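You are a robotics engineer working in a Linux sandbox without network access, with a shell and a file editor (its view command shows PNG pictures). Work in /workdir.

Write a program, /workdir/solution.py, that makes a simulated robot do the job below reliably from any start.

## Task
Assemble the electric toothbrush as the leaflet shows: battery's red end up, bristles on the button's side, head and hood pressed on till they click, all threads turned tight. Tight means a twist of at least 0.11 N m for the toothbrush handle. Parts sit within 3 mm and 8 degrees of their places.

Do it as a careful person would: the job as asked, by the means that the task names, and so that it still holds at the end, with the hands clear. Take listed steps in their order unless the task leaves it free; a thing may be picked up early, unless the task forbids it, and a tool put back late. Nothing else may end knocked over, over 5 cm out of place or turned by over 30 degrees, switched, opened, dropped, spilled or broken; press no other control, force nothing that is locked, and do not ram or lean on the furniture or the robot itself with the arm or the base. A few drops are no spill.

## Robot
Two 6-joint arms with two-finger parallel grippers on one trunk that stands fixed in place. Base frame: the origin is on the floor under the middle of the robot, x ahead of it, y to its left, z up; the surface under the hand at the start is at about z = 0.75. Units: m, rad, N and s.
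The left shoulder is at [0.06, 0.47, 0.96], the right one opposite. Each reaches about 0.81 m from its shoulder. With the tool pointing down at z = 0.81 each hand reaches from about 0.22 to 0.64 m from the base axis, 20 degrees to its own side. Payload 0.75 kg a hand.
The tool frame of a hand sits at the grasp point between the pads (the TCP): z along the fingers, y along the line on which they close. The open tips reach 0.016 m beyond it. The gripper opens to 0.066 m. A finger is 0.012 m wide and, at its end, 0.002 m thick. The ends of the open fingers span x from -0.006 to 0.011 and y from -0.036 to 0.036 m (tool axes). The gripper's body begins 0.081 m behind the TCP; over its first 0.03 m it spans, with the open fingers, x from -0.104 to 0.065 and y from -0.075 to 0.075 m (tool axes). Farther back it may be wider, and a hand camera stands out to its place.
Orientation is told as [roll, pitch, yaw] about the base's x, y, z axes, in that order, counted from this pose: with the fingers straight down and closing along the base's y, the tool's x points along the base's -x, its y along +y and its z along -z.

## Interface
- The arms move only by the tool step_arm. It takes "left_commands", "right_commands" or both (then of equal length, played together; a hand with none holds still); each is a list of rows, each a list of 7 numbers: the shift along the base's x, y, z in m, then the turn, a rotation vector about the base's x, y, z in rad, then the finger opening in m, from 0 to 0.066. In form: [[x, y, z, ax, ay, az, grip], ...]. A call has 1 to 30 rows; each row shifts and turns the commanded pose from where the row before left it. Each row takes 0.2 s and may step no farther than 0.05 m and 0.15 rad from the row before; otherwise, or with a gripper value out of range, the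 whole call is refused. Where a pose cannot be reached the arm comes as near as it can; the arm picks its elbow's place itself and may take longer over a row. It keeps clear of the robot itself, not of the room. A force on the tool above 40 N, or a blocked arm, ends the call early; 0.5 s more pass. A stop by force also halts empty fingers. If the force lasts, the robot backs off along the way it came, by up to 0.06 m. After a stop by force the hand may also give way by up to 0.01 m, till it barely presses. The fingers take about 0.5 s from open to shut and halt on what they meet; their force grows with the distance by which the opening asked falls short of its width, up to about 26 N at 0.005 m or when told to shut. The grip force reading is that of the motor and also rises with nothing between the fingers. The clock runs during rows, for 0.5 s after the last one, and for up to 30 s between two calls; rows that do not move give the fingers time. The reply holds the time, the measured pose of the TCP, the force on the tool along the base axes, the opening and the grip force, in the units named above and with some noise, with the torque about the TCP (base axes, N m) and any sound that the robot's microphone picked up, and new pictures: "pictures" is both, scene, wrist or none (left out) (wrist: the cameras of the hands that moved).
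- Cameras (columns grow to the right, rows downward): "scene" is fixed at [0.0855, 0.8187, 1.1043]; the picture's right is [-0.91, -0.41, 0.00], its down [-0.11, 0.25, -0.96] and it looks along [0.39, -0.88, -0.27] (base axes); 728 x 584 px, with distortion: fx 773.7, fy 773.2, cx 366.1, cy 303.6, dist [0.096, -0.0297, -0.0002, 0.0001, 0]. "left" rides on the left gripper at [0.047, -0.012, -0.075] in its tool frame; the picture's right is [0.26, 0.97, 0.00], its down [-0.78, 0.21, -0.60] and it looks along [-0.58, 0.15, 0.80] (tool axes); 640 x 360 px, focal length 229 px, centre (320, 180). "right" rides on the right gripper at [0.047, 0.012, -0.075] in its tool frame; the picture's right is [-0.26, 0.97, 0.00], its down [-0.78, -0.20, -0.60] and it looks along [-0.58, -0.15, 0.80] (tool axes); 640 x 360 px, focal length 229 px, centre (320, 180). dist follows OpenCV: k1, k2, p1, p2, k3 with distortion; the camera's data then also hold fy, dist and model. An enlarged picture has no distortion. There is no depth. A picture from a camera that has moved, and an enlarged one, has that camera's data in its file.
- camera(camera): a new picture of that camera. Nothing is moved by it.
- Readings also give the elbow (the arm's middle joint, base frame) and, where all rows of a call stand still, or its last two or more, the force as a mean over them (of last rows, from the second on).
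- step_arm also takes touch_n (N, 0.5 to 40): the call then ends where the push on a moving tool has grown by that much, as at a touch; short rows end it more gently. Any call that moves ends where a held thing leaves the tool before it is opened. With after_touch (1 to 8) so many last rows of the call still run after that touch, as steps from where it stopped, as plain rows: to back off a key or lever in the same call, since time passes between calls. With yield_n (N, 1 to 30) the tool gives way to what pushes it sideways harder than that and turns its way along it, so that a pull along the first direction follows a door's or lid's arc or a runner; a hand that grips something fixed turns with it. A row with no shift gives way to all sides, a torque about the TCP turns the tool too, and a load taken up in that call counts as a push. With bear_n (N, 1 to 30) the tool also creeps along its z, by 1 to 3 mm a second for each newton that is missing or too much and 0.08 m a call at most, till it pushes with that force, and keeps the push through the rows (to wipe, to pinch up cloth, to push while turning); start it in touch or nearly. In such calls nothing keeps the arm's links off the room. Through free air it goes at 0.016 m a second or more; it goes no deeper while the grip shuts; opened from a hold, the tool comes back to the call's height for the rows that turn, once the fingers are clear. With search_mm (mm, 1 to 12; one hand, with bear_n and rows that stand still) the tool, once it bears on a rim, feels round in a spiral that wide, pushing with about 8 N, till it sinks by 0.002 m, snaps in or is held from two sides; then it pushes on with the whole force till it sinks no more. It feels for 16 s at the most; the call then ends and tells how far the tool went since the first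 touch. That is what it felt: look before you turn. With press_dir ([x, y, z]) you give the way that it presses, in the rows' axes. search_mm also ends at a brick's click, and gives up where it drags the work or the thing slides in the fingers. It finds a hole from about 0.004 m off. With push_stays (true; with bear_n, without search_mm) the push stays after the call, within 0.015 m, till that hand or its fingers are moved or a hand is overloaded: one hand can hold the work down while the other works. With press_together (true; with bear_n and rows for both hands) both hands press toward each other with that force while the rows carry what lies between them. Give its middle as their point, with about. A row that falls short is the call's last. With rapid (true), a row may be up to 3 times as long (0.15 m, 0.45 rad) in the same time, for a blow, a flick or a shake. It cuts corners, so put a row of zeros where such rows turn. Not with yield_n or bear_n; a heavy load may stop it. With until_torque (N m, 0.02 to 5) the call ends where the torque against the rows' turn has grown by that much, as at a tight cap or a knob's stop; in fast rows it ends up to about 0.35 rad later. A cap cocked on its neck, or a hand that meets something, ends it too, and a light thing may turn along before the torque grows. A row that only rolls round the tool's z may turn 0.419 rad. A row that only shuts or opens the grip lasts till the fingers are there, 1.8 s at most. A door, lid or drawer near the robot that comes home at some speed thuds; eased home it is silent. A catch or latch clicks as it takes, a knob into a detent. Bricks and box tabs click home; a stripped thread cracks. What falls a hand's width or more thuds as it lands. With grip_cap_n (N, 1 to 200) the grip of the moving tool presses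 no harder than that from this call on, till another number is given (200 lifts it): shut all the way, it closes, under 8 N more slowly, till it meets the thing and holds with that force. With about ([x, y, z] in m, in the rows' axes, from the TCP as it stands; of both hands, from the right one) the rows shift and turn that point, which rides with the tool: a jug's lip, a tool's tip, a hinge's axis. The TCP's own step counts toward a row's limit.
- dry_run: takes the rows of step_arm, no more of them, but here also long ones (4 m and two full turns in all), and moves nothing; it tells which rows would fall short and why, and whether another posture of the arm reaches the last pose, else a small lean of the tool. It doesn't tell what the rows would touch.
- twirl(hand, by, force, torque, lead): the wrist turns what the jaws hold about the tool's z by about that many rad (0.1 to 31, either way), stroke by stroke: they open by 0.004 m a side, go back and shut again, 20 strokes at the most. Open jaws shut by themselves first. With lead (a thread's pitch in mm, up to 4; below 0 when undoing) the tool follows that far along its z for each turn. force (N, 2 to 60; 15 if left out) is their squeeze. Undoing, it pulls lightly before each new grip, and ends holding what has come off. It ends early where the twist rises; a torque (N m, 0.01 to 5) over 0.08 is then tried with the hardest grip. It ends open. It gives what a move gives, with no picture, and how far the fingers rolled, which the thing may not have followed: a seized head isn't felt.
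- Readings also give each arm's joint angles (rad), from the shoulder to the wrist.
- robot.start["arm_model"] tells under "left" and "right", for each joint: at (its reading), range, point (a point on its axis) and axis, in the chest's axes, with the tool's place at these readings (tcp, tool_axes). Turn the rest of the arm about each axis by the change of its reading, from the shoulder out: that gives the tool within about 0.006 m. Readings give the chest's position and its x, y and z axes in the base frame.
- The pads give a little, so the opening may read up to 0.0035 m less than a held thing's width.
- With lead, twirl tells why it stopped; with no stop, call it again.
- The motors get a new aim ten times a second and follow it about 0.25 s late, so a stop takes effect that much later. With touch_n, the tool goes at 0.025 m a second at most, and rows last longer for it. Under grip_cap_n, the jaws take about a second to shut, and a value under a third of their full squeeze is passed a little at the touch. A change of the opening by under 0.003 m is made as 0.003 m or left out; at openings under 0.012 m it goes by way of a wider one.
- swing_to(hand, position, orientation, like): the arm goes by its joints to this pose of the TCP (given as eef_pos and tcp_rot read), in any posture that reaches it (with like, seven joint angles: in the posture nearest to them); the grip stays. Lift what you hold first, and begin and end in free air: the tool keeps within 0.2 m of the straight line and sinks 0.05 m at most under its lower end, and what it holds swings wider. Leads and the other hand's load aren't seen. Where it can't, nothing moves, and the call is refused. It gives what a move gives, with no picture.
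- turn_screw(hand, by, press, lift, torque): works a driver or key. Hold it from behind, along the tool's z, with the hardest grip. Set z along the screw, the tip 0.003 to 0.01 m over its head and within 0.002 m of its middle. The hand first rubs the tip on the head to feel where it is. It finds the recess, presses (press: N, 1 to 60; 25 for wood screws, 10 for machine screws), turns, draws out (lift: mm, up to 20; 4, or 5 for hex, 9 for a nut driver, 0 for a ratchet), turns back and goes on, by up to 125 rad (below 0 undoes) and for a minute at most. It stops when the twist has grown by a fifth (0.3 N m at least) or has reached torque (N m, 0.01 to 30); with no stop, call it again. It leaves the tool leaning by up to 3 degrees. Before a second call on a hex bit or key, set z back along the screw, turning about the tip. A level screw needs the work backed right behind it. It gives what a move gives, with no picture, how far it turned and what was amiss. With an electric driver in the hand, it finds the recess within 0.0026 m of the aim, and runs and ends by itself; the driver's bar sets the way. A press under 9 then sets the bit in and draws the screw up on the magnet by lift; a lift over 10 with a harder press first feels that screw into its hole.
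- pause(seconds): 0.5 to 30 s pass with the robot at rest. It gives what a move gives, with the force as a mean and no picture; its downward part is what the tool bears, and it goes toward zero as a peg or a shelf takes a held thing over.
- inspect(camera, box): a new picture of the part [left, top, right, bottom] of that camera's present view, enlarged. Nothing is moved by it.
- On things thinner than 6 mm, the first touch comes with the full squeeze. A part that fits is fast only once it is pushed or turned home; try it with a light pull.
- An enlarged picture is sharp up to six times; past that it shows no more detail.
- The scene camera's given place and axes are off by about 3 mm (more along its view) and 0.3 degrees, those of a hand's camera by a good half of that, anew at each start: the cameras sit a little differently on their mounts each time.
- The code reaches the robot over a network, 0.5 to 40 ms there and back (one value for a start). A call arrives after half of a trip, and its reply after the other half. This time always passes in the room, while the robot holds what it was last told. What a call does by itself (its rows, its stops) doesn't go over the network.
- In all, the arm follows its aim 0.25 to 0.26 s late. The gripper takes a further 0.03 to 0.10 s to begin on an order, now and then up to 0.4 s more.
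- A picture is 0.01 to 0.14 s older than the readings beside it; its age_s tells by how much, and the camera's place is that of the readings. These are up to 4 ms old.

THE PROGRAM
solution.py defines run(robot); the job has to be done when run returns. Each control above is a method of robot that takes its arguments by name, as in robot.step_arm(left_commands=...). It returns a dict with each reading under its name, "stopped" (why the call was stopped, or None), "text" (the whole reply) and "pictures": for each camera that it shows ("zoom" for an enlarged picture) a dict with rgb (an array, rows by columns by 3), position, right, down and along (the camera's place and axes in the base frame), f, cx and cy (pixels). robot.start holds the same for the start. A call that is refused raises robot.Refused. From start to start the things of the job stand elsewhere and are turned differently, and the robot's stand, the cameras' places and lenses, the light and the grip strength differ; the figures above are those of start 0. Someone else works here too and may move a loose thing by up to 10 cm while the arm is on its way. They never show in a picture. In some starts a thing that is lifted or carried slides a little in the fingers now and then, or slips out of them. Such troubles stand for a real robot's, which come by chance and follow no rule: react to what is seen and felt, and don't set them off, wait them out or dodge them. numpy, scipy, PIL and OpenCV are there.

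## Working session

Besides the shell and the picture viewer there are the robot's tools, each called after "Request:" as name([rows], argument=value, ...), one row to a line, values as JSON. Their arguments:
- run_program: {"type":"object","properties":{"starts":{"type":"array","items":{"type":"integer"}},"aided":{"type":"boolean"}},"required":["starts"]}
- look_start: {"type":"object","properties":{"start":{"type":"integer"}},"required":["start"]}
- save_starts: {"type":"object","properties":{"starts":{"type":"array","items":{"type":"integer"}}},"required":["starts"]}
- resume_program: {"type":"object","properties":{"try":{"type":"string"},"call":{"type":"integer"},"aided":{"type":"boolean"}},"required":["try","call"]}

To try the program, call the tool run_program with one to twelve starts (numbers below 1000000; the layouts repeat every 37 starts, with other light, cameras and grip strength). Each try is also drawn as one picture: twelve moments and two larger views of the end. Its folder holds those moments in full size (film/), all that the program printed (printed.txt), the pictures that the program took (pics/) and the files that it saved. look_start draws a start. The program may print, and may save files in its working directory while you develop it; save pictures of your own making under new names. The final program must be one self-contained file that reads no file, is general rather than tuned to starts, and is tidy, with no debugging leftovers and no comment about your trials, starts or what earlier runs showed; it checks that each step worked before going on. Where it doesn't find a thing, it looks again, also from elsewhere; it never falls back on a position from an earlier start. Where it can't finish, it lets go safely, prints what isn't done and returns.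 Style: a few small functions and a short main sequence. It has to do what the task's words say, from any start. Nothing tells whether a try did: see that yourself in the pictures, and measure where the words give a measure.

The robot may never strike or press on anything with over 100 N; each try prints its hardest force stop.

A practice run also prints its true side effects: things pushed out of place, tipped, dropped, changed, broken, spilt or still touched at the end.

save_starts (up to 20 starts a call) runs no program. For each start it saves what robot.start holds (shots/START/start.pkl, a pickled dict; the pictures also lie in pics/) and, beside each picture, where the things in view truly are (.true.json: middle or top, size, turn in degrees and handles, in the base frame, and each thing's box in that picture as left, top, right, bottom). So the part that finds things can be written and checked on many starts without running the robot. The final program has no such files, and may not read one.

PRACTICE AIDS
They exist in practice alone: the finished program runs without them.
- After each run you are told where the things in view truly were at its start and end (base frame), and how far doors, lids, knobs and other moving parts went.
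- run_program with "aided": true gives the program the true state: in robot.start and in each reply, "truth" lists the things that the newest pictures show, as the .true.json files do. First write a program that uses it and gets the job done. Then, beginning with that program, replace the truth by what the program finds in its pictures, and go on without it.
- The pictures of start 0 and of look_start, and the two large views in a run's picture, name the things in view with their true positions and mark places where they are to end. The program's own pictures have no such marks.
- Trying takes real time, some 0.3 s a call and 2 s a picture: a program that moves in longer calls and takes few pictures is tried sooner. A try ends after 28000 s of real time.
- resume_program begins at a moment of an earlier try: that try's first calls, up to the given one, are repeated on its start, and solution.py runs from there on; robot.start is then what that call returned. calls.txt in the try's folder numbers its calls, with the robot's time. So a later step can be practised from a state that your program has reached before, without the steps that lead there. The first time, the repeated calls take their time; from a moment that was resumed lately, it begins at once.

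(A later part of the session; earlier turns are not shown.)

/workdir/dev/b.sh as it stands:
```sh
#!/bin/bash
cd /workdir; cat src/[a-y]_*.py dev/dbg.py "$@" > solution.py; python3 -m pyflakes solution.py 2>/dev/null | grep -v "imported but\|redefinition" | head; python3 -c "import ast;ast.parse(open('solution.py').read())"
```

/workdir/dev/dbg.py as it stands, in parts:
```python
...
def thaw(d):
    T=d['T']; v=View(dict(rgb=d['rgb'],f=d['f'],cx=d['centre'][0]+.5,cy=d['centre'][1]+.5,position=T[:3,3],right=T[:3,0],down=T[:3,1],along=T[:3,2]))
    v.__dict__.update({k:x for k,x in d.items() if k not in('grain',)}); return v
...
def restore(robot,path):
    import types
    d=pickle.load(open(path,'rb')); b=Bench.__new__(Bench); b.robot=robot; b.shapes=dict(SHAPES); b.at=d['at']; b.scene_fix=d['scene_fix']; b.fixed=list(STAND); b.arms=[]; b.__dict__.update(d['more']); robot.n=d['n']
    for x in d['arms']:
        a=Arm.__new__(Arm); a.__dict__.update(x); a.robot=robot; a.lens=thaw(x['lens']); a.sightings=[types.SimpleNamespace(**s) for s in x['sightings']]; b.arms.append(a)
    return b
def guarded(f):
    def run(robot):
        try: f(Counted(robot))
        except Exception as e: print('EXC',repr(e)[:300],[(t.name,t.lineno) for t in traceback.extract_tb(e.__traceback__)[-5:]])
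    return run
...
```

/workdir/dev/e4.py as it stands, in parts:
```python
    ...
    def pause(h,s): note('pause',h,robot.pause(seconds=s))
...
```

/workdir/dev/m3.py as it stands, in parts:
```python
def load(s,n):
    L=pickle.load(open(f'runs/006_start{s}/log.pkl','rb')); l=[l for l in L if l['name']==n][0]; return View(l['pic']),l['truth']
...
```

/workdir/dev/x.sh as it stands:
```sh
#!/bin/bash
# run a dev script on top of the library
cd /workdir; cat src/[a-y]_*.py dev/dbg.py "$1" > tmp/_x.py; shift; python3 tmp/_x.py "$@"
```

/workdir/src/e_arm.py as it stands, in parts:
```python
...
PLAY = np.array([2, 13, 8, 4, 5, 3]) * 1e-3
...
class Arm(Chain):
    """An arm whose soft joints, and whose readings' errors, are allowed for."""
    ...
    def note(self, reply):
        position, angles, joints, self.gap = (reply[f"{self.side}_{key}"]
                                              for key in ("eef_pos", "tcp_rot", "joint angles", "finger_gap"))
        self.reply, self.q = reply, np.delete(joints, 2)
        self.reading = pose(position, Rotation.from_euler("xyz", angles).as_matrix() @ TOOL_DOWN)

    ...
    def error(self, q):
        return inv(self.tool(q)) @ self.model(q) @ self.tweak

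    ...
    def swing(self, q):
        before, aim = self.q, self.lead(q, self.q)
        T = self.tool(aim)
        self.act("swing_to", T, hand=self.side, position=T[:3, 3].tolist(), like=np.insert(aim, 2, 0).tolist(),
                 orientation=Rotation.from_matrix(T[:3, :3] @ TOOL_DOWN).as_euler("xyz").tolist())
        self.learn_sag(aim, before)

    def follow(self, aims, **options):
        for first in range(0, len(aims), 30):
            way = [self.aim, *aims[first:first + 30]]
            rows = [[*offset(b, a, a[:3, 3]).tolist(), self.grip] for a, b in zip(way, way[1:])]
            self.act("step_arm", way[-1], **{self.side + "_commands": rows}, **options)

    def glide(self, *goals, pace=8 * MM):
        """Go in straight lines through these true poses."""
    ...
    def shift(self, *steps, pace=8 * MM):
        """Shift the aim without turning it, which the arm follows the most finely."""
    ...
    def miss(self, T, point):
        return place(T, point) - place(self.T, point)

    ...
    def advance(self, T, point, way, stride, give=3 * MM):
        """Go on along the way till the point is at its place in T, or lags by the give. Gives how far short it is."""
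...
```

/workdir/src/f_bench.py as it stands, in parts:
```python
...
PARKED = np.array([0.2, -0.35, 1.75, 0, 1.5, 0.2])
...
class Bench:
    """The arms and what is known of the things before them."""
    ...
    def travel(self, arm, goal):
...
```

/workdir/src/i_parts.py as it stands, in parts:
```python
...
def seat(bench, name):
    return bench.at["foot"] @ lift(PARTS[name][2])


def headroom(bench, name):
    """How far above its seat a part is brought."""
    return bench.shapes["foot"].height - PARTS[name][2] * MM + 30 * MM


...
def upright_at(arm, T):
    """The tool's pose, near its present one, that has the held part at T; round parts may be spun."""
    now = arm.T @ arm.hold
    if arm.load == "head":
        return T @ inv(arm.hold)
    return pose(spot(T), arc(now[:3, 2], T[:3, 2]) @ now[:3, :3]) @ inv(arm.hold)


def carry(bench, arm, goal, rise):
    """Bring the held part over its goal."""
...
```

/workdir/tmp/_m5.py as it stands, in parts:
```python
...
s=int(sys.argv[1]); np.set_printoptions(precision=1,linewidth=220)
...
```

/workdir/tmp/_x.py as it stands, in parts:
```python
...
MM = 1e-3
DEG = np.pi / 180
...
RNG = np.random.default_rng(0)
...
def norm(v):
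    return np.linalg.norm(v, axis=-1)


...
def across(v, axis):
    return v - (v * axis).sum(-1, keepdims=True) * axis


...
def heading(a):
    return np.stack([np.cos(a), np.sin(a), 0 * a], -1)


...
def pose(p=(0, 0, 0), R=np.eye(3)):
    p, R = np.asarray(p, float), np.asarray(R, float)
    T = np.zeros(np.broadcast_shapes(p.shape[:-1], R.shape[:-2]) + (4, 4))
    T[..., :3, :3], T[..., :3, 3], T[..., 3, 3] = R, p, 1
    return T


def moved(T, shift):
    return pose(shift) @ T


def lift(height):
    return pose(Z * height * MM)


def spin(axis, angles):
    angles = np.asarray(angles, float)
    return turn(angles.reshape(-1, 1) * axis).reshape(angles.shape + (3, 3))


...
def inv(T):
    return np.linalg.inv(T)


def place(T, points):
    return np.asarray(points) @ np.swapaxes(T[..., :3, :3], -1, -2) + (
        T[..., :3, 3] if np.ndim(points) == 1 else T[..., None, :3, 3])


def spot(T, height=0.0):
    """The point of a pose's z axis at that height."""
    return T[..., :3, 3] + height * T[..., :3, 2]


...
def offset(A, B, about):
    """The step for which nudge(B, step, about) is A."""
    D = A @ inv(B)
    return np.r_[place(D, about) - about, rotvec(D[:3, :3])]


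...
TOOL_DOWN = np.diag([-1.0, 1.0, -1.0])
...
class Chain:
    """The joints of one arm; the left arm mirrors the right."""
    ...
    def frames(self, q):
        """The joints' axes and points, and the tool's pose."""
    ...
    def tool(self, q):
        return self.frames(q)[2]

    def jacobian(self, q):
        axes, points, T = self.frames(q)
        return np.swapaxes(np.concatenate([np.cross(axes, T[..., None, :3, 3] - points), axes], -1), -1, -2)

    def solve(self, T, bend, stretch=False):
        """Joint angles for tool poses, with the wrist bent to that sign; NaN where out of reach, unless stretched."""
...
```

View /workdir/tmp/a.png

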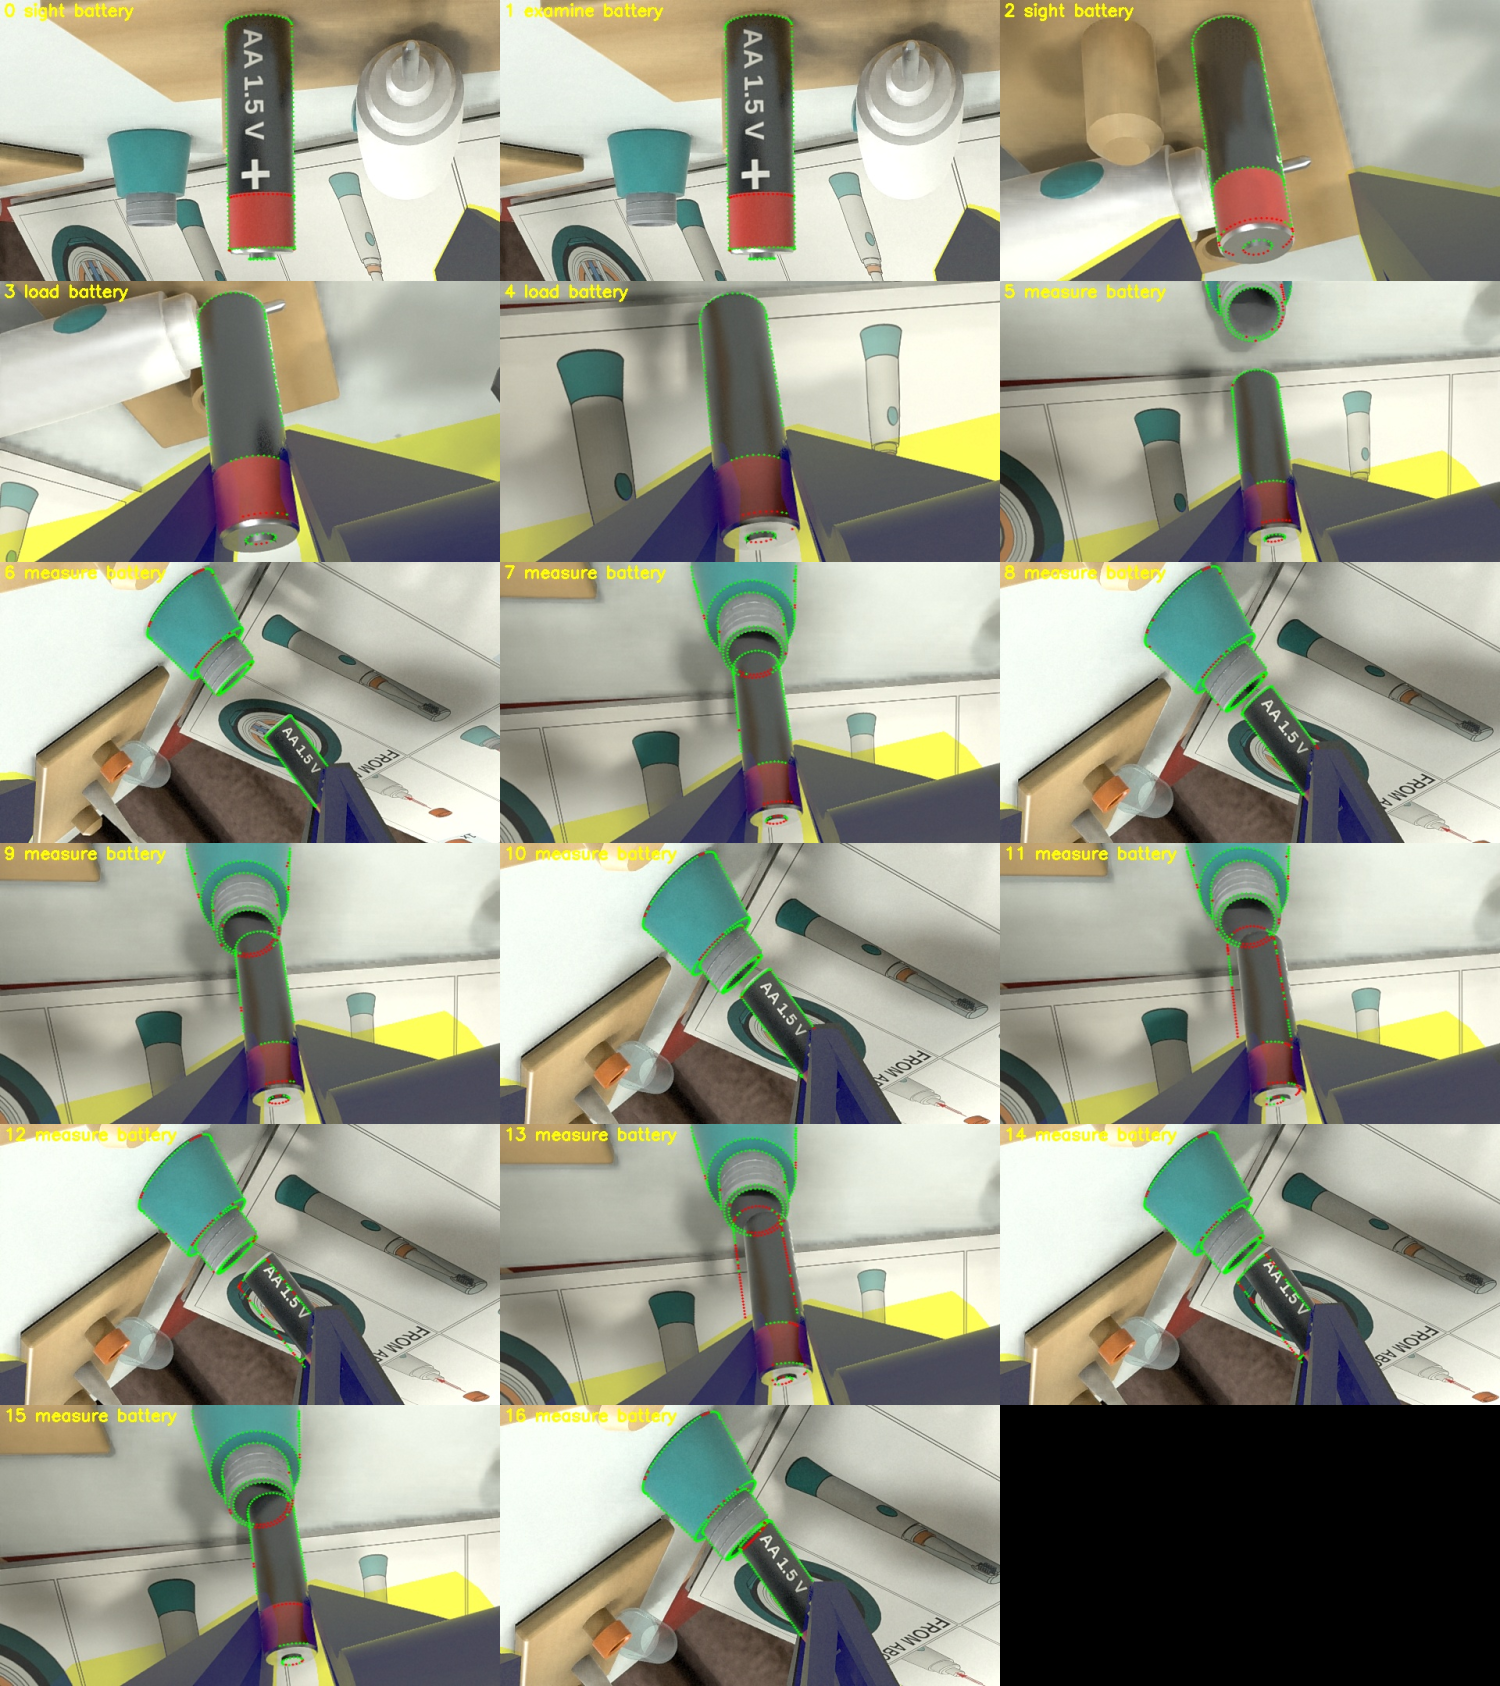

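```bash
cd /workdir && cat > dev/t.py <<'EOF'
class R: Refused=KeyError
b=restore(R(),'runs/014_start49/keep_aligned.pkl'); a=b.arms[1]
for n in (5,7,9,11,13,15):
    d,B=pickle.load(open(f'runs/014_start49/v{n:03d}.pkl','rb')); v=thaw(d)
    a.tweak=pose(); C=v.reading@a.error(v.q)@a.mount
    foot=place(C@inv(v.T),spot(B[1][0],.036)); tip=place(C@inv(v.T),spot(B[0][0]))
    print(n,'foot',(foot*1e3).round(2),'tip',(tip*1e3).round(2),'tip in cam',(place(inv(v.T),spot(B[0][0]))*1e3).round(2),v.q,(offset(v.reading,a.tool(v.q),v.reading[:3,3])*1e3).round(1))
EOF
dev/x.sh dev/t.py; sed -n '55,95p' runs/014_start49/calls.txt | awk '{printf "%s %s %s | ",$1,$2,$4}'; ls runs/014_start49/pics | head -8; cat runs/014_start49/pics/$(ls runs/014_start49/pics | grep json | tail -1)
```

```text
5 foot [517.66 -17.35 784.88] tip [521.31 -19.64 810.53] tip in cam [ -7.61 -49.85 105.42] [ 0.869  0.852  1.035 -0.457  0.81   0.942] [-1.   0.4  0.3 -1.4 -2.9  1.9]
7 foot [516.69 -17.18 785.53] tip [518.25 -17.32 789.65] tip in cam [ -7.77 -49.34 104.52] [ 0.873  0.895  1.021 -0.454  0.798  0.946] [-0.3  0.2  0.5  1.8 -0.9 -0.8]
9 foot [515.84 -19.14 785.76] tip [516.74 -16.73 791.29] tip in cam [ -7.77 -49.23 104.51] [ 0.876  0.892  1.021 -0.456  0.805  0.953] [-0.6  0.5  0.5  1.8 -1.6  1.4]
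11 foot [514.17 -21.35 786.35] tip [514.64 -21.12 794.49] tip in cam [-10.   -49.3  101.44] [ 0.867  0.883  1.023 -0.431  0.806  0.934] [-0.8  0.5 -0.3  1.3 -0.1  0.1]
13 foot [514.23 -21.64 786.52] tip [513.62 -22.01 791.71] tip in cam [-10.29 -49.17 100.97] [ 0.873  0.867  1.077 -0.483  0.754  0.991] [-0.6 -0.  -0.2  0.8 -0.1 -0.5]
15 foot [514.98 -20.55 786.14] tip [517.13 -17.77 786.55] tip in cam [ -7.87 -48.76 103.74] [ 0.871  0.864  1.108 -0.501  0.705  1.016] [-0.1 -0.1  0.1  0.6 -1.5  0.1]
55 74.1 inspect | 56 74.3 inspect | 57 74.3 inspect | 58 76.2 step_arm | 59 77.6 step_arm | 60 78.9 step_arm | 61 80.2 step_arm | 62 81.5 step_arm | 63 81.5 inspect | 64 81.6 inspect | 65 83.5 step_arm | 66 85.0 step_arm | 67 86.4 step_arm | 68 87.7 step_arm | 69 87.7 inspect | 70 87.7 inspect | 71 90.1 step_arm | 72 91.4 step_arm | 73 92.7 step_arm | 74 94.2 step_arm | 75 95.5 step_arm | 76 95.5 inspect | 77 95.6 inspect | 78 97.9 step_arm | 79 99.2 step_arm | 80 100.5 step_arm | 81 101.8 step_arm | 82 103.2 step_arm | 83 103.2 inspect | 84 103.2 inspect | 85 105.5 step_arm | 86 106.8 step_arm | 87 108.2 step_arm | 88 109.5 step_arm | 89 110.2 step_arm | 90 110.9 step_arm | 91 110.9 inspect | 92 111.0 inspect | 93 112.5 step_arm | 94 114.2 step_arm | 95 114.2 inspect | 034_scene.json
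034_scene.png
036_zoom.json
036_zoom.png
040_zoom.json
040_zoom.png
063_zoom.json
063_zoom.png
{"position": [0.391, 0.2037, 0.8238], "right": [0.6988, 0.2498, 0.6703], "down": [-0.6931, 0.0047, 0.7208], "along": [0.1769, -0.9683, 0.1763], "f": 1269.9, "cx": 289.5, "cy": 797.5, "age_s": 0.051}
```

```bash
cd /workdir && cat > dev/e9.py <<'EOF'
def main(robot):
    bench=restore(robot,f'/workdir/runs/014_start49/keep_picked.pkl'); arm=bench.arms[1]; arm.note(robot.start)
    name='battery'
    bench.travel(arm, carry(bench, arm, seat(bench, name), headroom(bench, name)))
    tip=spot(arm.hold); T0=upright_at(arm,bench.at['foot']@lift(65))
    _f=Arm.follow
    def follow(s,*a,**k):
        _f(s,*a,**k); print((s.miss(T,tip)*1e3).round(1),end=' ')
    Arm.follow=follow
    T=T0; print('\nglide'); arm.glide(moved(T,Z*.022),T)
    for i in range(3):
        T=moved(T0,RNG.normal(size=3)*[2,2,0]*MM); print('\nbob',end=' ')
        for k in range(4): arm.shift(arm.miss(T,tip)+Z*.022,-Z*.022,pace=12*MM)
    for i in range(4):
        T=moved(T0,RNG.normal(size=3)*[2,2,0]*MM); print('\nadv',end=' ')
        arm.shift(arm.miss(T,tip)+Z*.032,-Z*.018,pace=12*MM); arm.advance(T,tip,-Z,3*MM)
        print('wait',end=' '); robot.pause(seconds=2); arm.note(robot.last); print((arm.miss(T,tip)*1e3).round(1),end='')
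run=guarded(main)
EOF
dev/b.sh dev/e9.py
```

```text
(no output)
```

Request:
resume_program(try="014_start49", call=52, aided=true)

```text
start 49: the program ran to its end; ended at 113 s after 30 calls; force stops 0; side effects: tb cell is still touched; tb cell does not stay where it was left; picture: runs/015_start49/film.png
truly, at the start (base frame, m): toothbrush foot middle [0.515, -0.012, 0.768], turned -79.0 degrees; toothbrush battery middle [0.429, 0.125, 0.783], turned -31.0 degrees; colour ring middle [0.474, -0.092, 0.77], turned -94.0 degrees; toothbrush handle middle [0.481, 0.13, 0.771], turned -130.0 degrees; brush head middle [0.469, -0.152, 0.79], turned -94.0 degrees; toothbrush hood middle [0.507, -0.153, 0.77], turned -111.0 degrees; battery board middle [0.461, 0.14, 0.767], turned -118.0 degrees; brush head board middle [0.47, -0.152, 0.762], turned -94.0 degrees; toothbrush leaflet middle [0.665, -0.01, 0.883], turned -90.0 degrees; right desk drawer middle [0.49, -0.003, 0.649], slid to 0.0 (shut 0.0, open 0.35)
truly, at the end (base frame, m): toothbrush foot middle [0.515, -0.012, 0.768], turned -79.0 degrees; toothbrush battery middle [0.513, -0.009, 0.854], turned -77.0 degrees; toothbrush handle middle [0.481, 0.13, 0.771], turned -130.0 degrees; brush head middle [0.469, -0.152, 0.79], turned -94.0 degrees; toothbrush hood middle [0.507, -0.153, 0.77], turned -111.0 degrees; battery board middle [0.461, 0.14, 0.767], turned -118.0 degrees; toothbrush leaflet middle [0.665, -0.01, 0.883], turned -90.0 degrees; brush head board middle [0.47, -0.152, 0.762], turned -94.0 degrees; right desk drawer middle [0.49, -0.003, 0.649], slid to 0.0 (shut 0.0, open 0.35); crumpled tissue middle [0.722, 0.319, 0.757], its own corners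 [[0.655, 0.332, 0.76], [0.708, 0.255, 0.758], [0.788, 0.299, 0.756], [0.753, 0.386, 0.755]], 74% lying open; USB plug middle [0.866, 0.246, 0.758], turned 82.0 degrees
truly, parts that move: right desk drawer slides from 0 (shut) to 350 (open) mm: 0 at the start, 0 to 0 on the way, 0 at the end

glide
[ 0.1 -1.9 -6. ] 
bob [4.1 1.  6.7] [-1.3 -2.8 -6.8] [1.1 1.6 5.4] [0.  1.2 0.2] 
bob [0.5 0.7 0.6] [-1.6 -1.3 -4. ] [1.8 2.6 6.7] [-1.3 -0.8 -5.6] 
bob [-1.  -1.1 -3.6] [-0.5 -0.9 -0.8] [1.9 1.9 7.7] [-0.6 -0.5 -3.5] 
adv [-0.2  2.5 -5.2] [ 0.2  1.6 -5.2] wait [ 0.4  1.6 -5. ]
adv [ -0.1  -3.4 -13.8] [ 1.9 -0.8 -6.1] [ 0.6  0.  -5.1] [ 0.2 -0.3 -5.3] wait [ 0.2 -0.2 -5. ]
adv [ -0.1   1.7 -10. ] [ -0.4   1.6 -10.1] wait [ -0.5   1.5 -10.2]
adv [ -2.8  -2.  -24. ] [ -0.4   0.4 -15.9] [ -0.6  -0.5 -15.8] [ -0.2  -1.7 -15. ] wait [  0.2  -1.5 -14. ]
```

```bash
cd /workdir && sed -i 's/rows = \[\[\*offset(b, a, a\[:3, 3\]).tolist(), self.grip\]/rows = [[*offset(b, a, a[:3, 3]).round(9).tolist(), self.grip]/' src/e_arm.py && cat > dev/e9.py <<'EOF'
def main(robot):
    bench=restore(robot,f'/workdir/runs/014_start49/keep_picked.pkl'); arm=bench.arms[1]; arm.note(robot.start)
    name='battery'
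    bench.travel(arm, carry(bench, arm, seat(bench, name), headroom(bench, name)))
    tip=spot(arm.hold); T0=upright_at(arm,bench.at['foot']@lift(65))
    _f=Arm.follow
    def follow(s,*a,**k):
        _f(s,*a,**k); qa=s.solve(s.aim,1); print((s.miss(T,tip)*1e3).round(1),((qa-s.q)*1e3).round(0),((s.aim-s.reading)[:3,3]*1e3).round(1),robot.last['right_force'])
    Arm.follow=follow
    T=T0; print('glide'); arm.glide(moved(T,Z*.022),T)
    print('bob')
    for k in range(5): arm.shift(arm.miss(T,tip)+Z*.022,-Z*.022,pace=12*MM)
    print('same bob')
    for k in range(3): arm.shift(Z*.022,-Z*.022,pace=12*MM)
    print('slow bob')
    for k in range(3): arm.shift(Z*.03,-Z*.03,pace=5*MM)
    print('steps'); arm.shift(Z*.03,-Z*.02,pace=5*MM)
    for k in range(10): arm.shift(-Z*.002)
    print(robot.last['text'])
run=guarded(main)
EOF
dev/b.sh dev/e9.py
```

```text
(no output)
```

Request:
resume_program(try="014_start49", call=52, aided=true)

```text
start 49: the program ran to its end; ended at 104 s after 24 calls; force stops 0; side effects: tb cell is still touched; tb cell does not stay where it was left; picture: runs/016_start49/film.png
truly, at the start (base frame, m): toothbrush foot middle [0.515, -0.012, 0.768], turned -79.0 degrees; toothbrush battery middle [0.429, 0.125, 0.783], turned -31.0 degrees; colour ring middle [0.474, -0.092, 0.77], turned -94.0 degrees; toothbrush handle middle [0.481, 0.13, 0.771], turned -130.0 degrees; brush head middle [0.469, -0.152, 0.79], turned -94.0 degrees; toothbrush hood middle [0.507, -0.153, 0.77], turned -111.0 degrees; battery board middle [0.461, 0.14, 0.767], turned -118.0 degrees; brush head board middle [0.47, -0.152, 0.762], turned -94.0 degrees; toothbrush leaflet middle [0.665, -0.01, 0.883], turned -90.0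 degrees; right desk drawer middle [0.49, -0.003, 0.649], slid to 0.0 (shut 0.0, open 0.35)
truly, at the end (base frame, m): toothbrush foot middle [0.515, -0.012, 0.768], turned -79.0 degrees; toothbrush battery middle [0.514, -0.01, 0.836], turned -77.0 degrees; colour ring middle [0.474, -0.092, 0.77], turned -94.0 degrees; toothbrush handle middle [0.481, 0.13, 0.771], turned -130.0 degrees; brush head middle [0.469, -0.152, 0.79], turned -94.0 degrees; toothbrush hood middle [0.507, -0.153, 0.77], turned -111.0 degrees; battery board middle [0.461, 0.14, 0.767], turned -118.0 degrees; toothbrush leaflet middle [0.665, -0.01, 0.883], turned -90.0 degrees; brush head board middle [0.47, -0.152, 0.762], turned -94.0 degrees; right desk drawer middle [0.49, -0.003, 0.649], slid to 0.0 (shut 0.0, open 0.35); crumpled tissue middle [0.722, 0.319, 0.757], its own corners [[0.655, 0.332, 0.76], [0.708, 0.255, 0.758], [0.788, 0.299, 0.756], [0.753, 0.386, 0.755]], 74% lying open; USB plug middle [0.866, 0.246, 0.758], turned 82.0 degrees
truly, parts that move: right desk drawer slides from 0 (shut) to 350 (open) mm: 0 at the start, 0 to 0 on the way, 0 at the end
 [ 3.7  1.9 10.3] [2.8, 4.3, 2.0]
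[-1.3 -1.8 -4.2] [ -1.  -9.   5. -16. -11.  13.] [2.5 0.  6.1] [-1.3, -0.2, 3.1]
[1.1 1.8 5.6] [ -2. -15.  -3. -11.  -7.   8.] [ 3.5  1.6 11.7] [4.7, 5.8, 0.7]
[ 0.1  1.1 -0.7] [ -1. -11.  -6. -13. -10.   8.] [ 3.5  2.6 11. ] [4.9, 7.6, 0.6]
[ 0.2  1.  -0.4] [  0.  -6. -13. -13.  -5.  10.] [ 3.7  3.6 10.6] [1.0, 1.7, 1.8]
same bob
[-1.4 -0.7 -3.4] [  0.  -6.  -5. -11.  -7.   7.] [2.3 2.2 7.7] [2.2, 2.5, 2.5]
[-0.3  0.1 -0.3] [  0.  -6. -13.  -9.   0.   5.] [ 3.3  3.  10.7] [4.6, 4.7, 1.5]
[-0.6  0.2 -1.2] [  0.  -6. -12.  -9.  -3.   3.] [3.  3.1 9.8] [4.8, 4.6, 2.0]
slow bob
[-0.5 -0.4 -2.1] [  0.  -6. -10. -11.  -5.   7.] [3.1 2.4 8.9] [3.6, 4.0, 2.0]
[-2.  -2.6 -6.4] [  0.  -8.   8. -15. -12.  12.] [1.8 0.4 4.7] [1.2, 1.4, 4.4]
[-1.4 -1.7 -4.6] [  0.  -6.  -1. -13. -10.  10.] [2.4 1.2 6.5] [2.6, 3.2, 3.2]
steps
[-0.9 -0.9 -8.4] [  1. -18.   1. -13.  -7.   9.] [ 2.6  1.7 12.6] [4.6, 5.1, 0.9]
[-1.2 -1.2 -7.4] [  0. -16.  -1. -13.  -6.  11.] [ 2.4  1.5 11.6] [4.6, 6.4, 2.1]
[-1.3 -1.4 -7.4] [  0. -14.   2. -13.  -9.  11.] [2.3 1.4 9.6] [2.8, 2.9, 1.6]
[-0.8 -1.2 -5.8] [  0. -11.  -1. -13.  -8.  10.] [2.8 1.6 9.2] [2.9, 3.4, 2.4]
[-1.3 -1.9 -5.7] [  0.  -9.  -1. -13.  -7.  10.] [2.4 1.  7.3] [2.5, 3.1, 2.5]
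[-1.2 -1.7 -5. ] [  0.  -6.  -1. -13.  -8.   8.] [2.5 1.3 6.1] [2.5, 3.2, 2.5]
[-1.5 -1.9 -3.5] [  0.  -4.  -3. -11.  -7.   8.] [2.3 1.2 5.6] [2.0, 3.0, 3.7]
[-1.3 -2.  -2.7] [  0.  -3.  -2. -12.  -8.   9.] [2.5 1.1 4.3] [1.9, 1.4, 4.0]
[-0.8 -1.3  2.2] [  0.  -8.  -2. -14. -10.  11.] [2.8 1.5 7.2] [-3.4, -4.1, 2.9]
[-1.5 -2.2  2.5] [ -0.  -7.   0. -12.  -7.   9.] [2.2 0.9 5.5] [1.5, 2.1, 2.9]
[-1.7 -2.2  4.1] [ -0.  -7.   2. -12.  -9.   9.] [2.1 0.9 5.1] [1.6, 2.8, 4.5]
time_s: 103.6
left_eef_pos: [0.3616, 0.1758, 0.8106]
left_tcp_rot: [0.422, -0.89, -1.313]
left_force: [-1.1, -0.3, 0.8]
left_moment: [0.02, -0.03, 0.03]
left_finger_gap: 0.066
left_grasp_force: 0.0
left_joint angles: [0.763, 0.401, 0.0, 2.45, -0.033, -0.67, -0.311]
left_elbow: [0.1839, 0.3511, 1.213]
right_eef_pos: [0.5183, -0.0167, 0.853]
right_tcp_rot: [0.054, -0.583, 0.161]
right_force: [1.6, 2.8, 4.5]
right_moment: [-0.04, 0.16, -0.11]
right_finger_gap: 0.0125
right_grasp_force: 33.3
right_joint angles: [0.88, 0.859, 0.0, 1.021, -0.456, 0.822, 0.942]
right_elbow: [0.2291, -0.265, 1.111]
right joints allow a turn about the tool's z of: [2.094, -4.014]
chest position: [-0.0, 0.0002, 0.96]
chest axes: [[1.0, 0.0, 0.0], [0.0, 1.0, 0.0], [0.0, 0.0, 1.0]]
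```

```bash
cd /workdir && cat > dev/e9.py <<'EOF'
def main(robot):
    bench=restore(robot,f'/workdir/runs/014_start49/keep_picked.pkl'); arm=bench.arms[1]; arm.note(robot.start)
    name='battery'; D=[]
    q=carry(bench, arm, seat(bench, name), headroom(bench, name)+.04)
    _f=Arm.follow
    def follow(s,*a,**k):
        _f(s,*a,**k); r=robot.last; D.append((tag,s.side,s.aim,s.reading,s.q,r[s.side+'_force'],r[s.side+'_moment'],r['time_s']))
    Arm.follow=follow
    def raw(a,*steps): a.follow([moved(a.aim,d*MM) for d in np.cumsum(steps,0)])
    for i,(a,g) in enumerate(((arm,q),(arm,np.array([.8,.15,1.75,0,1.25,.8])),(bench.arms[0],np.array([.7,.7,1.05,-.45,.8,.95])))):
        if i==2: bench.travel(arm,PARKED)
        bench.travel(a,g)
        tag=f'{i}zero'
        for k in range(5): raw(a,0*Z)
        tag=f'{i}step'
        for k in range(24): raw(a,-1.5*Z)
        tag=f'{i}bob'
        for k in range(8): raw(a,11*Z,11*Z,-11*Z,-11*Z)
    pickle.dump(D,open('D.pkl','wb'))
run=guarded(main)
EOF
dev/b.sh dev/e9.py; cat > dev/t.py <<'EOF'
D=pickle.load(open(glob.glob(f'runs/{sys.argv[1]}*/D.pkl')[0],'rb')); last=None
ch={'left':Chain([.06,.47,.96],-1),'right':Chain([.06,-.47,.96],1)}
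for tag in dict.fromkeys(d[0] for d in D):
    R_=[d for d in D if d[0]==tag]; c=ch[R_[0][1]]
    lag=np.array([c.solve(d[2],1)-c.solve(d[3],1) for d in R_])*1e3; tau=np.array([c.jacobian(d[4]).T@np.r_[d[5],d[6]] for d in R_])
    print(tag); p=lambda n,x,k=0: print(' ',n,' '.join(f'{v:4.{k}f}' for v in x))
    p('dz',[(d[2]-d[3])[2,3]*1e3 for d in R_],1); p('sh',lag[:,1]); p('el',lag[:,2]); p('Ts',tau[:,1],1); p('Te',tau[:,2],1)
EOF
```

```text
(no output)
```

Request:
resume_program(try="014_start49", call=52, aided=true)

```text
start 49: the program ran to its end; ended at 171 s after 115 calls; force stops 0; side effects: tb cell is still touched; picture: runs/017_start49/film.png
truly, at the start (base frame, m): toothbrush foot middle [0.515, -0.012, 0.768], turned -79.0 degrees; toothbrush battery middle [0.429, 0.125, 0.783], turned -31.0 degrees; colour ring middle [0.474, -0.092, 0.77], turned -94.0 degrees; toothbrush handle middle [0.481, 0.13, 0.771], turned -130.0 degrees; brush head middle [0.469, -0.152, 0.79], turned -94.0 degrees; toothbrush hood middle [0.507, -0.153, 0.77], turned -111.0 degrees; battery board middle [0.461, 0.14, 0.767], turned -118.0 degrees; brush head board middle [0.47, -0.152, 0.762], turned -94.0 degrees; toothbrush leaflet middle [0.665, -0.01, 0.883], turned -90.0 degrees; right desk drawer middle [0.49, -0.003, 0.649], slid to 0.0 (shut 0.0, open 0.35)
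truly, at the end (base frame, m): toothbrush foot middle [0.515, -0.012, 0.768], turned -79.0 degrees; toothbrush battery middle [0.341, -0.417, 1.11], turned -90.0 degrees; colour ring middle [0.474, -0.092, 0.77], turned -94.0 degrees; toothbrush handle middle [0.481, 0.13, 0.771], turned -130.0 degrees; brush head middle [0.469, -0.152, 0.79], turned -94.0 degrees; toothbrush hood middle [0.507, -0.153, 0.77], turned -111.0 degrees; toothbrush leaflet middle [0.665, -0.01, 0.883], turned -90.0 degrees; battery board middle [0.461, 0.14, 0.767], turned -118.0 degrees; crumpled tissue middle [0.722, 0.319, 0.757], its own corners [[0.655, 0.332, 0.76], [0.708, 0.255, 0.758], [0.788, 0.299, 0.756], [0.753, 0.386, 0.755]], 74% lying open; right desk drawer middle [0.49, -0.003, 0.649], slid to 0.0 (shut 0.0, open 0.35); brush head board middle [0.47, -0.152, 0.762], turned -94.0 degrees; USB plug middle [0.866, 0.246, 0.758], turned 82.0 degrees; USB lead middle [0.952, 0.217, 0.753]
truly, parts that move: right desk drawer slides from 0 (shut) to 350 (open) mm: 0 at the start, 0 to 0 on the way, 0 at the end
```

```bash
cd /workdir && dev/x.sh dev/t.py 017
```

```text
0zero
  dz 27.4 27.2 27.0 26.7 26.5
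  sh  -40  -39  -38  -37  -37
  el   -5   -5   -6   -7   -7
  Ts  1.7  1.0  1.1  1.6  1.2
  Te -1.3 -2.0 -1.5 -1.2 -1.4
0step
  dz 26.0 24.4 24.9 23.2 21.6 21.6 19.9 18.1 16.6 16.2 15.1 13.5 12.3 11.5 10.9  9.5  7.7  6.5  5.1  5.5  6.3  6.5  6.3  5.3
  sh  -37  -35  -34  -31  -31  -29  -28  -26  -25  -23  -22  -20  -18  -16  -15  -14  -13  -12  -10   -9  -12  -10  -11   -8
  el   -5   -3   -7   -7   -2   -6   -3   -3    0   -1   -1    0    0   -0    0    2    4    6    7    3    7    4    5    2
  Ts -0.2 -0.1  0.1 -0.3 -0.1 -0.2 -0.0 -1.1  0.4 -0.9 -1.4 -1.7 -1.7 -1.3 -1.5 -0.5 -1.6 -2.0 -2.1 -2.4 -2.5 -1.8 -2.2 -2.5
  Te -3.6 -3.1 -3.2 -2.6 -2.3 -2.9 -2.0 -2.5 -0.3 -2.7 -2.0 -2.4 -2.3 -2.3 -1.8  1.2 -0.9 -1.6 -1.9 -1.9 -2.0 -1.0 -1.4 -2.0
0bob
  dz  8.4  7.7  6.2 11.5 10.0 11.4 10.0  8.8
  sh  -10  -10  -12  -16  -15  -15  -15  -15
  el   -4   -2    7   -1    1   -2    3    5
  Ts -1.5 -2.4 -1.5 -1.6 -1.5 -1.2 -1.5 -2.0
  Te -1.7 -2.3  0.1 -2.5 -2.0 -1.9 -2.3 -2.1
1zero
  dz 10.4 10.4 10.4 10.4 10.4
  sh  -26  -25  -25  -25  -25
  el   -2   -3   -3   -3   -3
  Ts  0.2 -0.1  0.1  0.4 -0.0
  Te -3.1 -3.1 -3.1 -2.5 -2.9
1step
  dz  9.7  9.0  7.6  7.8  6.5  6.1  5.1  5.1  4.4  5.0  4.0  3.4  2.1  1.2  1.1  1.4  1.1  1.3  1.1  1.5  1.5  1.4  1.7  1.4
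  sh  -22  -21  -20  -18  -16  -14  -13  -11  -10   -9   -7   -6   -4   -4   -3   -5   -4   -5   -2   -4   -4   -2   -2   -1
  el   -4   -3    0   -3   -1   -2   -0   -4   -2   -6   -4   -5   -3    1   -0    2    1    2   -1    1    0   -3   -3   -4
  Ts  0.1 -0.0 -0.0 -0.5 -0.7 -0.8 -0.8 -0.7 -0.6 -0.9 -0.8 -1.2 -1.2 -1.5 -1.4 -1.4 -1.3 -1.4 -1.5 -1.3 -1.2 -0.9 -1.1 -1.5
  Te -2.9 -3.1 -2.5 -3.2 -2.6 -2.3 -2.3 -1.9 -1.8 -2.3 -1.5 -1.8 -1.4 -1.5 -1.4 -1.6 -1.2 -1.2 -1.4 -1.5 -1.2 -0.9 -1.1 -1.5
1bob
  dz  1.6  0.4  1.6  0.5  2.4  0.4  1.7  1.4
  sh   -1   -3   -2   -2   -2    0   -5   -1
  el   -5    2   -3    1   -6   -2    1   -3
  Ts -1.3 -1.2 -1.1 -1.1 -1.5 -1.2 -1.3 -1.1
  Te -1.7 -1.1 -1.6 -1.4 -1.5 -1.0 -1.3 -1.5
2zero
  dz 12.2 12.2 12.1 12.0 12.0
  sh   -5   -5   -5   -6   -6
  el  -23  -24  -23  -22  -22
  Ts  0.6  0.4  0.7  0.7  0.7
  Te  3.3  3.0  3.1  2.9  2.8
2step
  dz 10.4  9.1  9.6  7.4  7.1  7.2  6.3  6.5  6.1  7.1  5.7  4.6  4.9  5.2  5.1  4.9  6.0  7.5  6.8  6.3  5.7  6.7  6.5  6.0
  sh   -5   -5   -7   -4   -4   -3   -3   -2   -2   -4   -2   -2   -3   -3   -1   -1   -3   -2   -3   -2   -3   -4   -5   -4
  el  -18  -14  -10  -12  -12  -13  -11  -13  -14  -12  -11   -8   -6   -8  -11  -11  -11  -16  -14  -13   -9  -10   -8   -9
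  Ts -0.5 -0.4 -0.5 -2.0 -2.1 -2.8 -2.2 -1.6 -2.3 -1.5 -1.9 -1.5 -2.2 -2.7 -2.1 -2.2 -2.8 -2.0 -2.0 -2.6 -1.8 -2.1 -2.5 -2.6
  Te  1.8  1.5  1.7 -1.9 -2.0 -2.5 -1.2 -1.6 -1.9 -0.4 -1.0 -1.1 -1.4 -2.0 -1.6 -1.7 -2.0 -1.7 -1.7 -1.9 -1.6 -1.1 -1.6 -2.1
2bob
  dz  7.3  6.7  8.8  4.8  6.0  6.1 10.3 13.7
  sh   -4   -9  -10  -14  -16  -16  -18  -18
  el  -14   -2   -5   14   14   15    5   -5
  Ts -2.2 -3.1 -2.1 -2.1 -2.1 -2.0 -1.7 -1.2
  Te -1.7 -2.3 -2.1 -1.5 -1.7 -1.3 -2.0 -1.9
```

```bash
cd /workdir && cat > dev/e9.py <<'EOF'
def main(robot):
    bench=Bench(robot); D={}
    for a in bench.arms: bench.travel(a,PARKED)
    for a in bench.arms:
      for pi,(r,tilt,roll) in enumerate(((.64,40,-.3),(.46,55,.2))):
        R=spin(Z,a.mirror*(.9+roll))@spin(Y,-tilt*DEG)@TOOL_DOWN; T0=pose(a.shoulder*(1,1,0)+heading(np.array(a.mirror*1.2))*r+Z*.93,R)
        tip=R.T@(-Z*.04); a.swing(a.solve(moved(T0,Z*.03),1))
        for mode in (1,2,3,4):
            T=moved(T0,RNG.normal(size=3)*[2,2,0]*MM); a.glide(moved(T,Z*.035),moved(T,Z*.015)); L=[]; dr=a.drift.copy()
            for k in range(14):
                m=a.miss(T,tip); L.append(np.r_[m@heading(np.array(a.mirror*1.2)),m@heading(np.array(a.mirror*1.2+np.pi/2)),m[2],norm(offset(T,a.T,tip)[3:])/DEG*1e-3])
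                e=across(m,Z); down=-Z*.002*(mode!=4)
                if mode==1: a.shift(down+.7*e); continue
                qa=a.solve(moved(a.aim,down),1); axes,pts,_=a.frames(a.q); J=np.cross(axes,place(a.T,tip)-pts).T[:2]
                W=np.array([.3,0,0,.3,1,0]); dq=W*(J.T@np.linalg.solve((J*W)@J.T,e[:2]))
                if mode>=3:
                    new=np.where(np.abs(dq)*norm(J.T)>.3*MM,np.sign(dq),dr); qa=qa+.5*PLAY*(new-dr); dr=new
                a.follow([a.tool(qa+.8*dq)])
            D[a.side,pi,mode]=np.array(L)*1e3
      bench.travel(a,PARKED)
    pickle.dump(D,open('D.pkl','wb'))
run=guarded(main)
EOF
dev/b.sh dev/e9.py; cat > dev/t.py <<'EOF'
Ds=[pickle.load(open(f,'rb')) for f in sorted(glob.glob(f'runs/{sys.argv[1]}*/D.pkl'))]
for mode in sorted({k[2] for k in Ds[0]}):
    A=np.array([v for D in Ds for k,v in D.items() if k[2]==mode]); print(mode)
    for i,n in enumerate(('rad','side')): print(' ',n,np.sqrt((A[:,:,i]**2).mean(0)).round(1),np.abs(A[:,6:,i]).max().round(1))
    dz=np.diff(A[:,:,2],axis=1); print('  dz',dz.mean(0).round(1),dz.std().round(1),dz.max().round(1),'z0',A[:,0,2].round(0),'tilt',A[:,-1,3].max().round(1))
EOF
```

```text
(no output)
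```

Request:
run_program(starts=[49,48], aided=true)

```text
start 49: the program ran to its end; ended at 217 s after 248 calls; force stops 0; side effects: none; picture: runs/018_start49/film.png
truly, at the start (base frame, m): toothbrush foot middle [0.515, -0.012, 0.768], turned -79.0 degrees; toothbrush battery middle [0.429, 0.125, 0.783], turned -31.0 degrees; colour ring middle [0.474, -0.092, 0.77], turned -94.0 degrees; toothbrush handle middle [0.481, 0.13, 0.771], turned -130.0 degrees; brush head middle [0.469, -0.152, 0.79], turned -94.0 degrees; toothbrush hood middle [0.507, -0.153, 0.77], turned -111.0 degrees; battery board middle [0.461, 0.14, 0.767], turned -118.0 degrees; brush head board middle [0.47, -0.152, 0.762], turned -94.0 degrees; toothbrush leaflet middle [0.665, -0.01, 0.883], turned -90.0 degrees; right desk drawer middle [0.49, -0.003, 0.649], slid to 0.0 (shut 0.0, open 0.35)
truly, at the end (base frame, m): toothbrush foot middle [0.515, -0.012, 0.768], turned -79.0 degrees; toothbrush battery middle [0.429, 0.125, 0.783], turned -31.0 degrees; colour ring middle [0.474, -0.092, 0.77], turned -94.0 degrees; toothbrush handle middle [0.481, 0.13, 0.771], turned -130.0 degrees; brush head middle [0.469, -0.152, 0.79], turned -94.0 degrees; toothbrush hood middle [0.507, -0.153, 0.77], turned -111.0 degrees
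truly, parts that move: right desk drawer slides from 0 (shut) to 350 (open) mm: 0 at the start, 0 to 0 on the way, 0 at the end

start 48: the program ran to its end; ended at 219 s after 248 calls; force stops 0; side effects: none; picture: runs/018_start48/film.png
truly, at the start (base frame, m): toothbrush foot middle [0.549, 0.203, 0.768], turned -86.0 degrees; toothbrush battery middle [0.489, 0.377, 0.783], turned -85.0 degrees; colour ring middle [0.476, 0.092, 0.77], turned -75.0 degrees; toothbrush handle middle [0.517, 0.31, 0.771], turned -172.0 degrees; brush head middle [0.491, 0.034, 0.79], turned -75.0 degrees; toothbrush hood middle [0.494, -0.056, 0.77], turned 30.0 degrees; brush head board middle [0.491, 0.034, 0.762], turned -75.0 degrees; battery board middle [0.501, 0.347, 0.767], turned -98.0 degrees; toothbrush leaflet middle [0.695, 0.172, 0.883], turned -87.0 degrees; right desk drawer middle [0.54, 0.197, 0.649], slid to 0.0 (shut 0.0, open 0.35)
truly, at the end (base frame, m): toothbrush foot middle [0.549, 0.203, 0.768], turned -86.0 degrees; toothbrush battery middle [0.489, 0.377, 0.783], turned -85.0 degrees; colour ring middle [0.476, 0.092, 0.77], turned -75.0 degrees; toothbrush handle middle [0.517, 0.31, 0.771], turned -172.0 degrees; brush head middle [0.491, 0.034, 0.79], turned -75.0 degrees; toothbrush hood middle [0.494, -0.056, 0.77], turned 30.0 degrees; battery board middle [0.501, 0.347, 0.767], turned -98.0 degrees
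truly, parts that move: right desk drawer slides from 0 (shut) to 350 (open) mm: 0 at the start, 0 to 0 on the way, 0 at the end
```

```bash
cd /workdir && dev/x.sh dev/t.py 018
```

```text
1
  rad [0.8 0.7 0.5 0.4 0.6 0.8 0.7 0.4 0.6 0.2 0.4 0.4 0.4 0.6] 1.6
  side [3.  3.1 1.5 0.6 0.7 0.7 0.7 0.7 0.7 0.6 1.  0.8 0.6 0.8] 1.6
  dz [2.7 2.6 1.6 2.  1.7 2.1 2.3 1.8 2.2 2.1 2.  1.8 1.9] 1.0 4.9 z0 [-14. -14. -15. -12. -16. -12. -15. -12.] tilt 0.7
2
  rad [0.8 1.  0.7 1.1 0.5 0.5 0.5 0.6 0.4 0.5 0.5 0.3 0.5 0.7] 1.1
  side [3.6 2.  1.  0.7 0.7 0.9 0.8 0.8 0.6 1.  1.  1.  0.9 0.7] 1.8
  dz [2.7 2.  1.5 2.2 1.8 1.9 2.6 1.  2.  2.2 2.1 2.6 1.9] 1.0 5.4 z0 [-15. -13. -15. -11. -16. -14. -14. -12.] tilt 0.7
3
  rad [0.8 0.4 0.4 0.6 0.6 0.6 1.  0.6 0.8 0.8 0.7 1.  0.9 0.7] 2.2
  side [3.1 1.6 0.5 0.9 1.3 0.8 0.6 1.1 0.6 1.  0.9 0.7 0.5 0.8] 2.3
  dz [2.4 1.9 1.6 1.8 2.6 2.  2.1 2.  1.7 2.4 1.7 2.5 1.4] 1.3 5.0 z0 [-15. -13. -15. -12. -15. -14. -14. -11.] tilt 1.0
4
  rad [1.  0.3 1.3 0.8 0.7 1.  1.  0.5 0.7 1.  0.8 0.5 0.8 0.4] 2.1
  side [2.8 1.9 0.6 1.1 0.9 0.6 0.8 0.7 0.5 0.4 0.6 0.8 0.5 1. ] 2.0
  dz [ 1.3  1.9 -0.5 -0.   0.3 -0.2  0.6 -0.3 -0.1  0.3 -0.2  0.3  0.2] 1.1 3.4 z0 [-15. -12. -14. -12. -15. -13. -15. -12.] tilt 1.3
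```

```bash
cd /workdir && cat > dev/t.py <<'EOF'
Ds=[pickle.load(open(f,'rb')) for f in sorted(glob.glob(f'runs/018*/D.pkl'))]
for mode in (1,4):
  for k,v in Ds[0].items():
    if k[2]==mode:
        print(k)
        for i in range(3): print('   ',' '.join(f'{x:5.1f}' for x in v[:,i]))
EOF
dev/x.sh dev/t.py
```

```text
('left', 0, 1)
      0.7   1.1   1.4   0.6  -0.2  -1.9  -1.2   0.2   0.5   0.4   0.3  -0.2  -0.6  -0.7
     -3.8  -4.1  -3.0  -0.9  -0.8  -0.9   0.6   0.6   0.6   0.5   0.6   0.4   0.6   0.9
    -14.2 -10.5  -5.6  -2.8  -2.9  -3.3  -1.0   2.8   4.5   4.8   6.9   8.8  10.4  11.8
('left', 1, 1)
      0.1  -0.3  -0.1   0.0  -0.1   0.4   0.4   0.3  -0.1  -0.2  -0.2   0.4   0.5   0.3
     -1.3   0.1   0.4   1.0   1.1   0.9  -0.3  -0.2  -0.7  -0.4  -1.0  -1.6  -0.3  -0.2
    -13.6 -10.9  -8.5  -7.0  -4.6  -2.3  -0.7   1.4   4.5   5.9   7.5   9.4  11.6  13.3
('right', 0, 1)
     -0.9  -0.4  -0.1   0.2   0.4   0.1   0.6   0.0   0.1  -0.5  -1.0   0.6   0.3   0.7
      4.4   5.1   1.8   0.7  -0.3  -0.6  -1.0  -1.0  -1.1  -1.2  -1.6   0.6   0.7   1.0
    -14.8 -11.8 -10.4  -9.3  -5.6  -4.6  -1.6  -1.1   1.2   4.4   5.1  10.0  10.1  12.1
('right', 1, 1)
      1.1   0.9   0.2  -0.3  -1.0   0.5   0.3  -0.4   0.2  -0.2  -0.1   0.3  -0.2   0.2
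      0.9   0.8   0.8  -0.4  -0.6  -0.4  -1.2  -1.1   0.6   1.0   1.4  -0.3  -0.4  -0.7
    -12.4  -9.4  -7.2  -6.5  -3.6  -2.1   0.2   3.1   4.7   6.9   9.3  11.1  13.1  14.7
('left', 0, 4)
     -1.0  -0.2   1.1   1.2   0.8   0.7  -2.0  -0.5  -0.4  -0.4   2.1   0.7   0.1   0.0
     -3.0  -2.5  -0.6   0.9   0.2   0.1   1.3  -0.0  -0.1  -0.2  -0.5  -1.1   0.4   0.6
    -14.6 -12.5 -10.9 -10.3  -9.7  -9.8  -9.4  -8.9  -8.8  -8.6  -7.2  -8.0  -8.3  -8.3
('left', 1, 4)
     -0.3   0.5   1.5   0.1   0.1   0.2   0.4   0.4   0.4  -1.0   0.1   0.1   0.2   0.5
      0.5   0.4   0.1  -2.3  -0.8   0.6   0.6   0.3   0.3  -0.1   1.1  -0.2  -0.7  -1.7
    -11.9 -10.1  -9.1 -11.1 -11.1 -10.9 -10.8 -10.6 -10.6 -12.2 -10.6 -10.6 -10.4 -10.5
('right', 0, 4)
     -1.7   0.3   1.6  -0.1  -0.6   2.3  -1.3   0.3   0.8   0.6   0.1  -0.1  -1.3   0.5
      4.4   2.5   0.4  -0.7  -1.1  -0.1  -1.5   0.1   0.6   0.0  -0.3   0.6   0.7   0.4
    -13.6 -11.6  -8.2  -8.8  -8.8  -7.2  -8.5  -5.6  -5.4  -5.3  -6.3  -6.3  -8.1  -6.6
('right', 1, 4)
      1.0  -0.4   1.1   0.4   0.6   0.9  -0.7  -0.2  -0.5   0.1   0.3  -1.2   1.5  -0.2
      0.9   0.6  -0.7   0.5   0.6   0.1   0.2  -2.0  -0.1   0.0   0.5   0.7  -0.3   1.1
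    -12.3 -12.0 -10.2 -11.3 -11.4 -11.3 -12.6 -12.0 -12.2 -11.6 -11.4 -12.9  -9.6 -11.7
```

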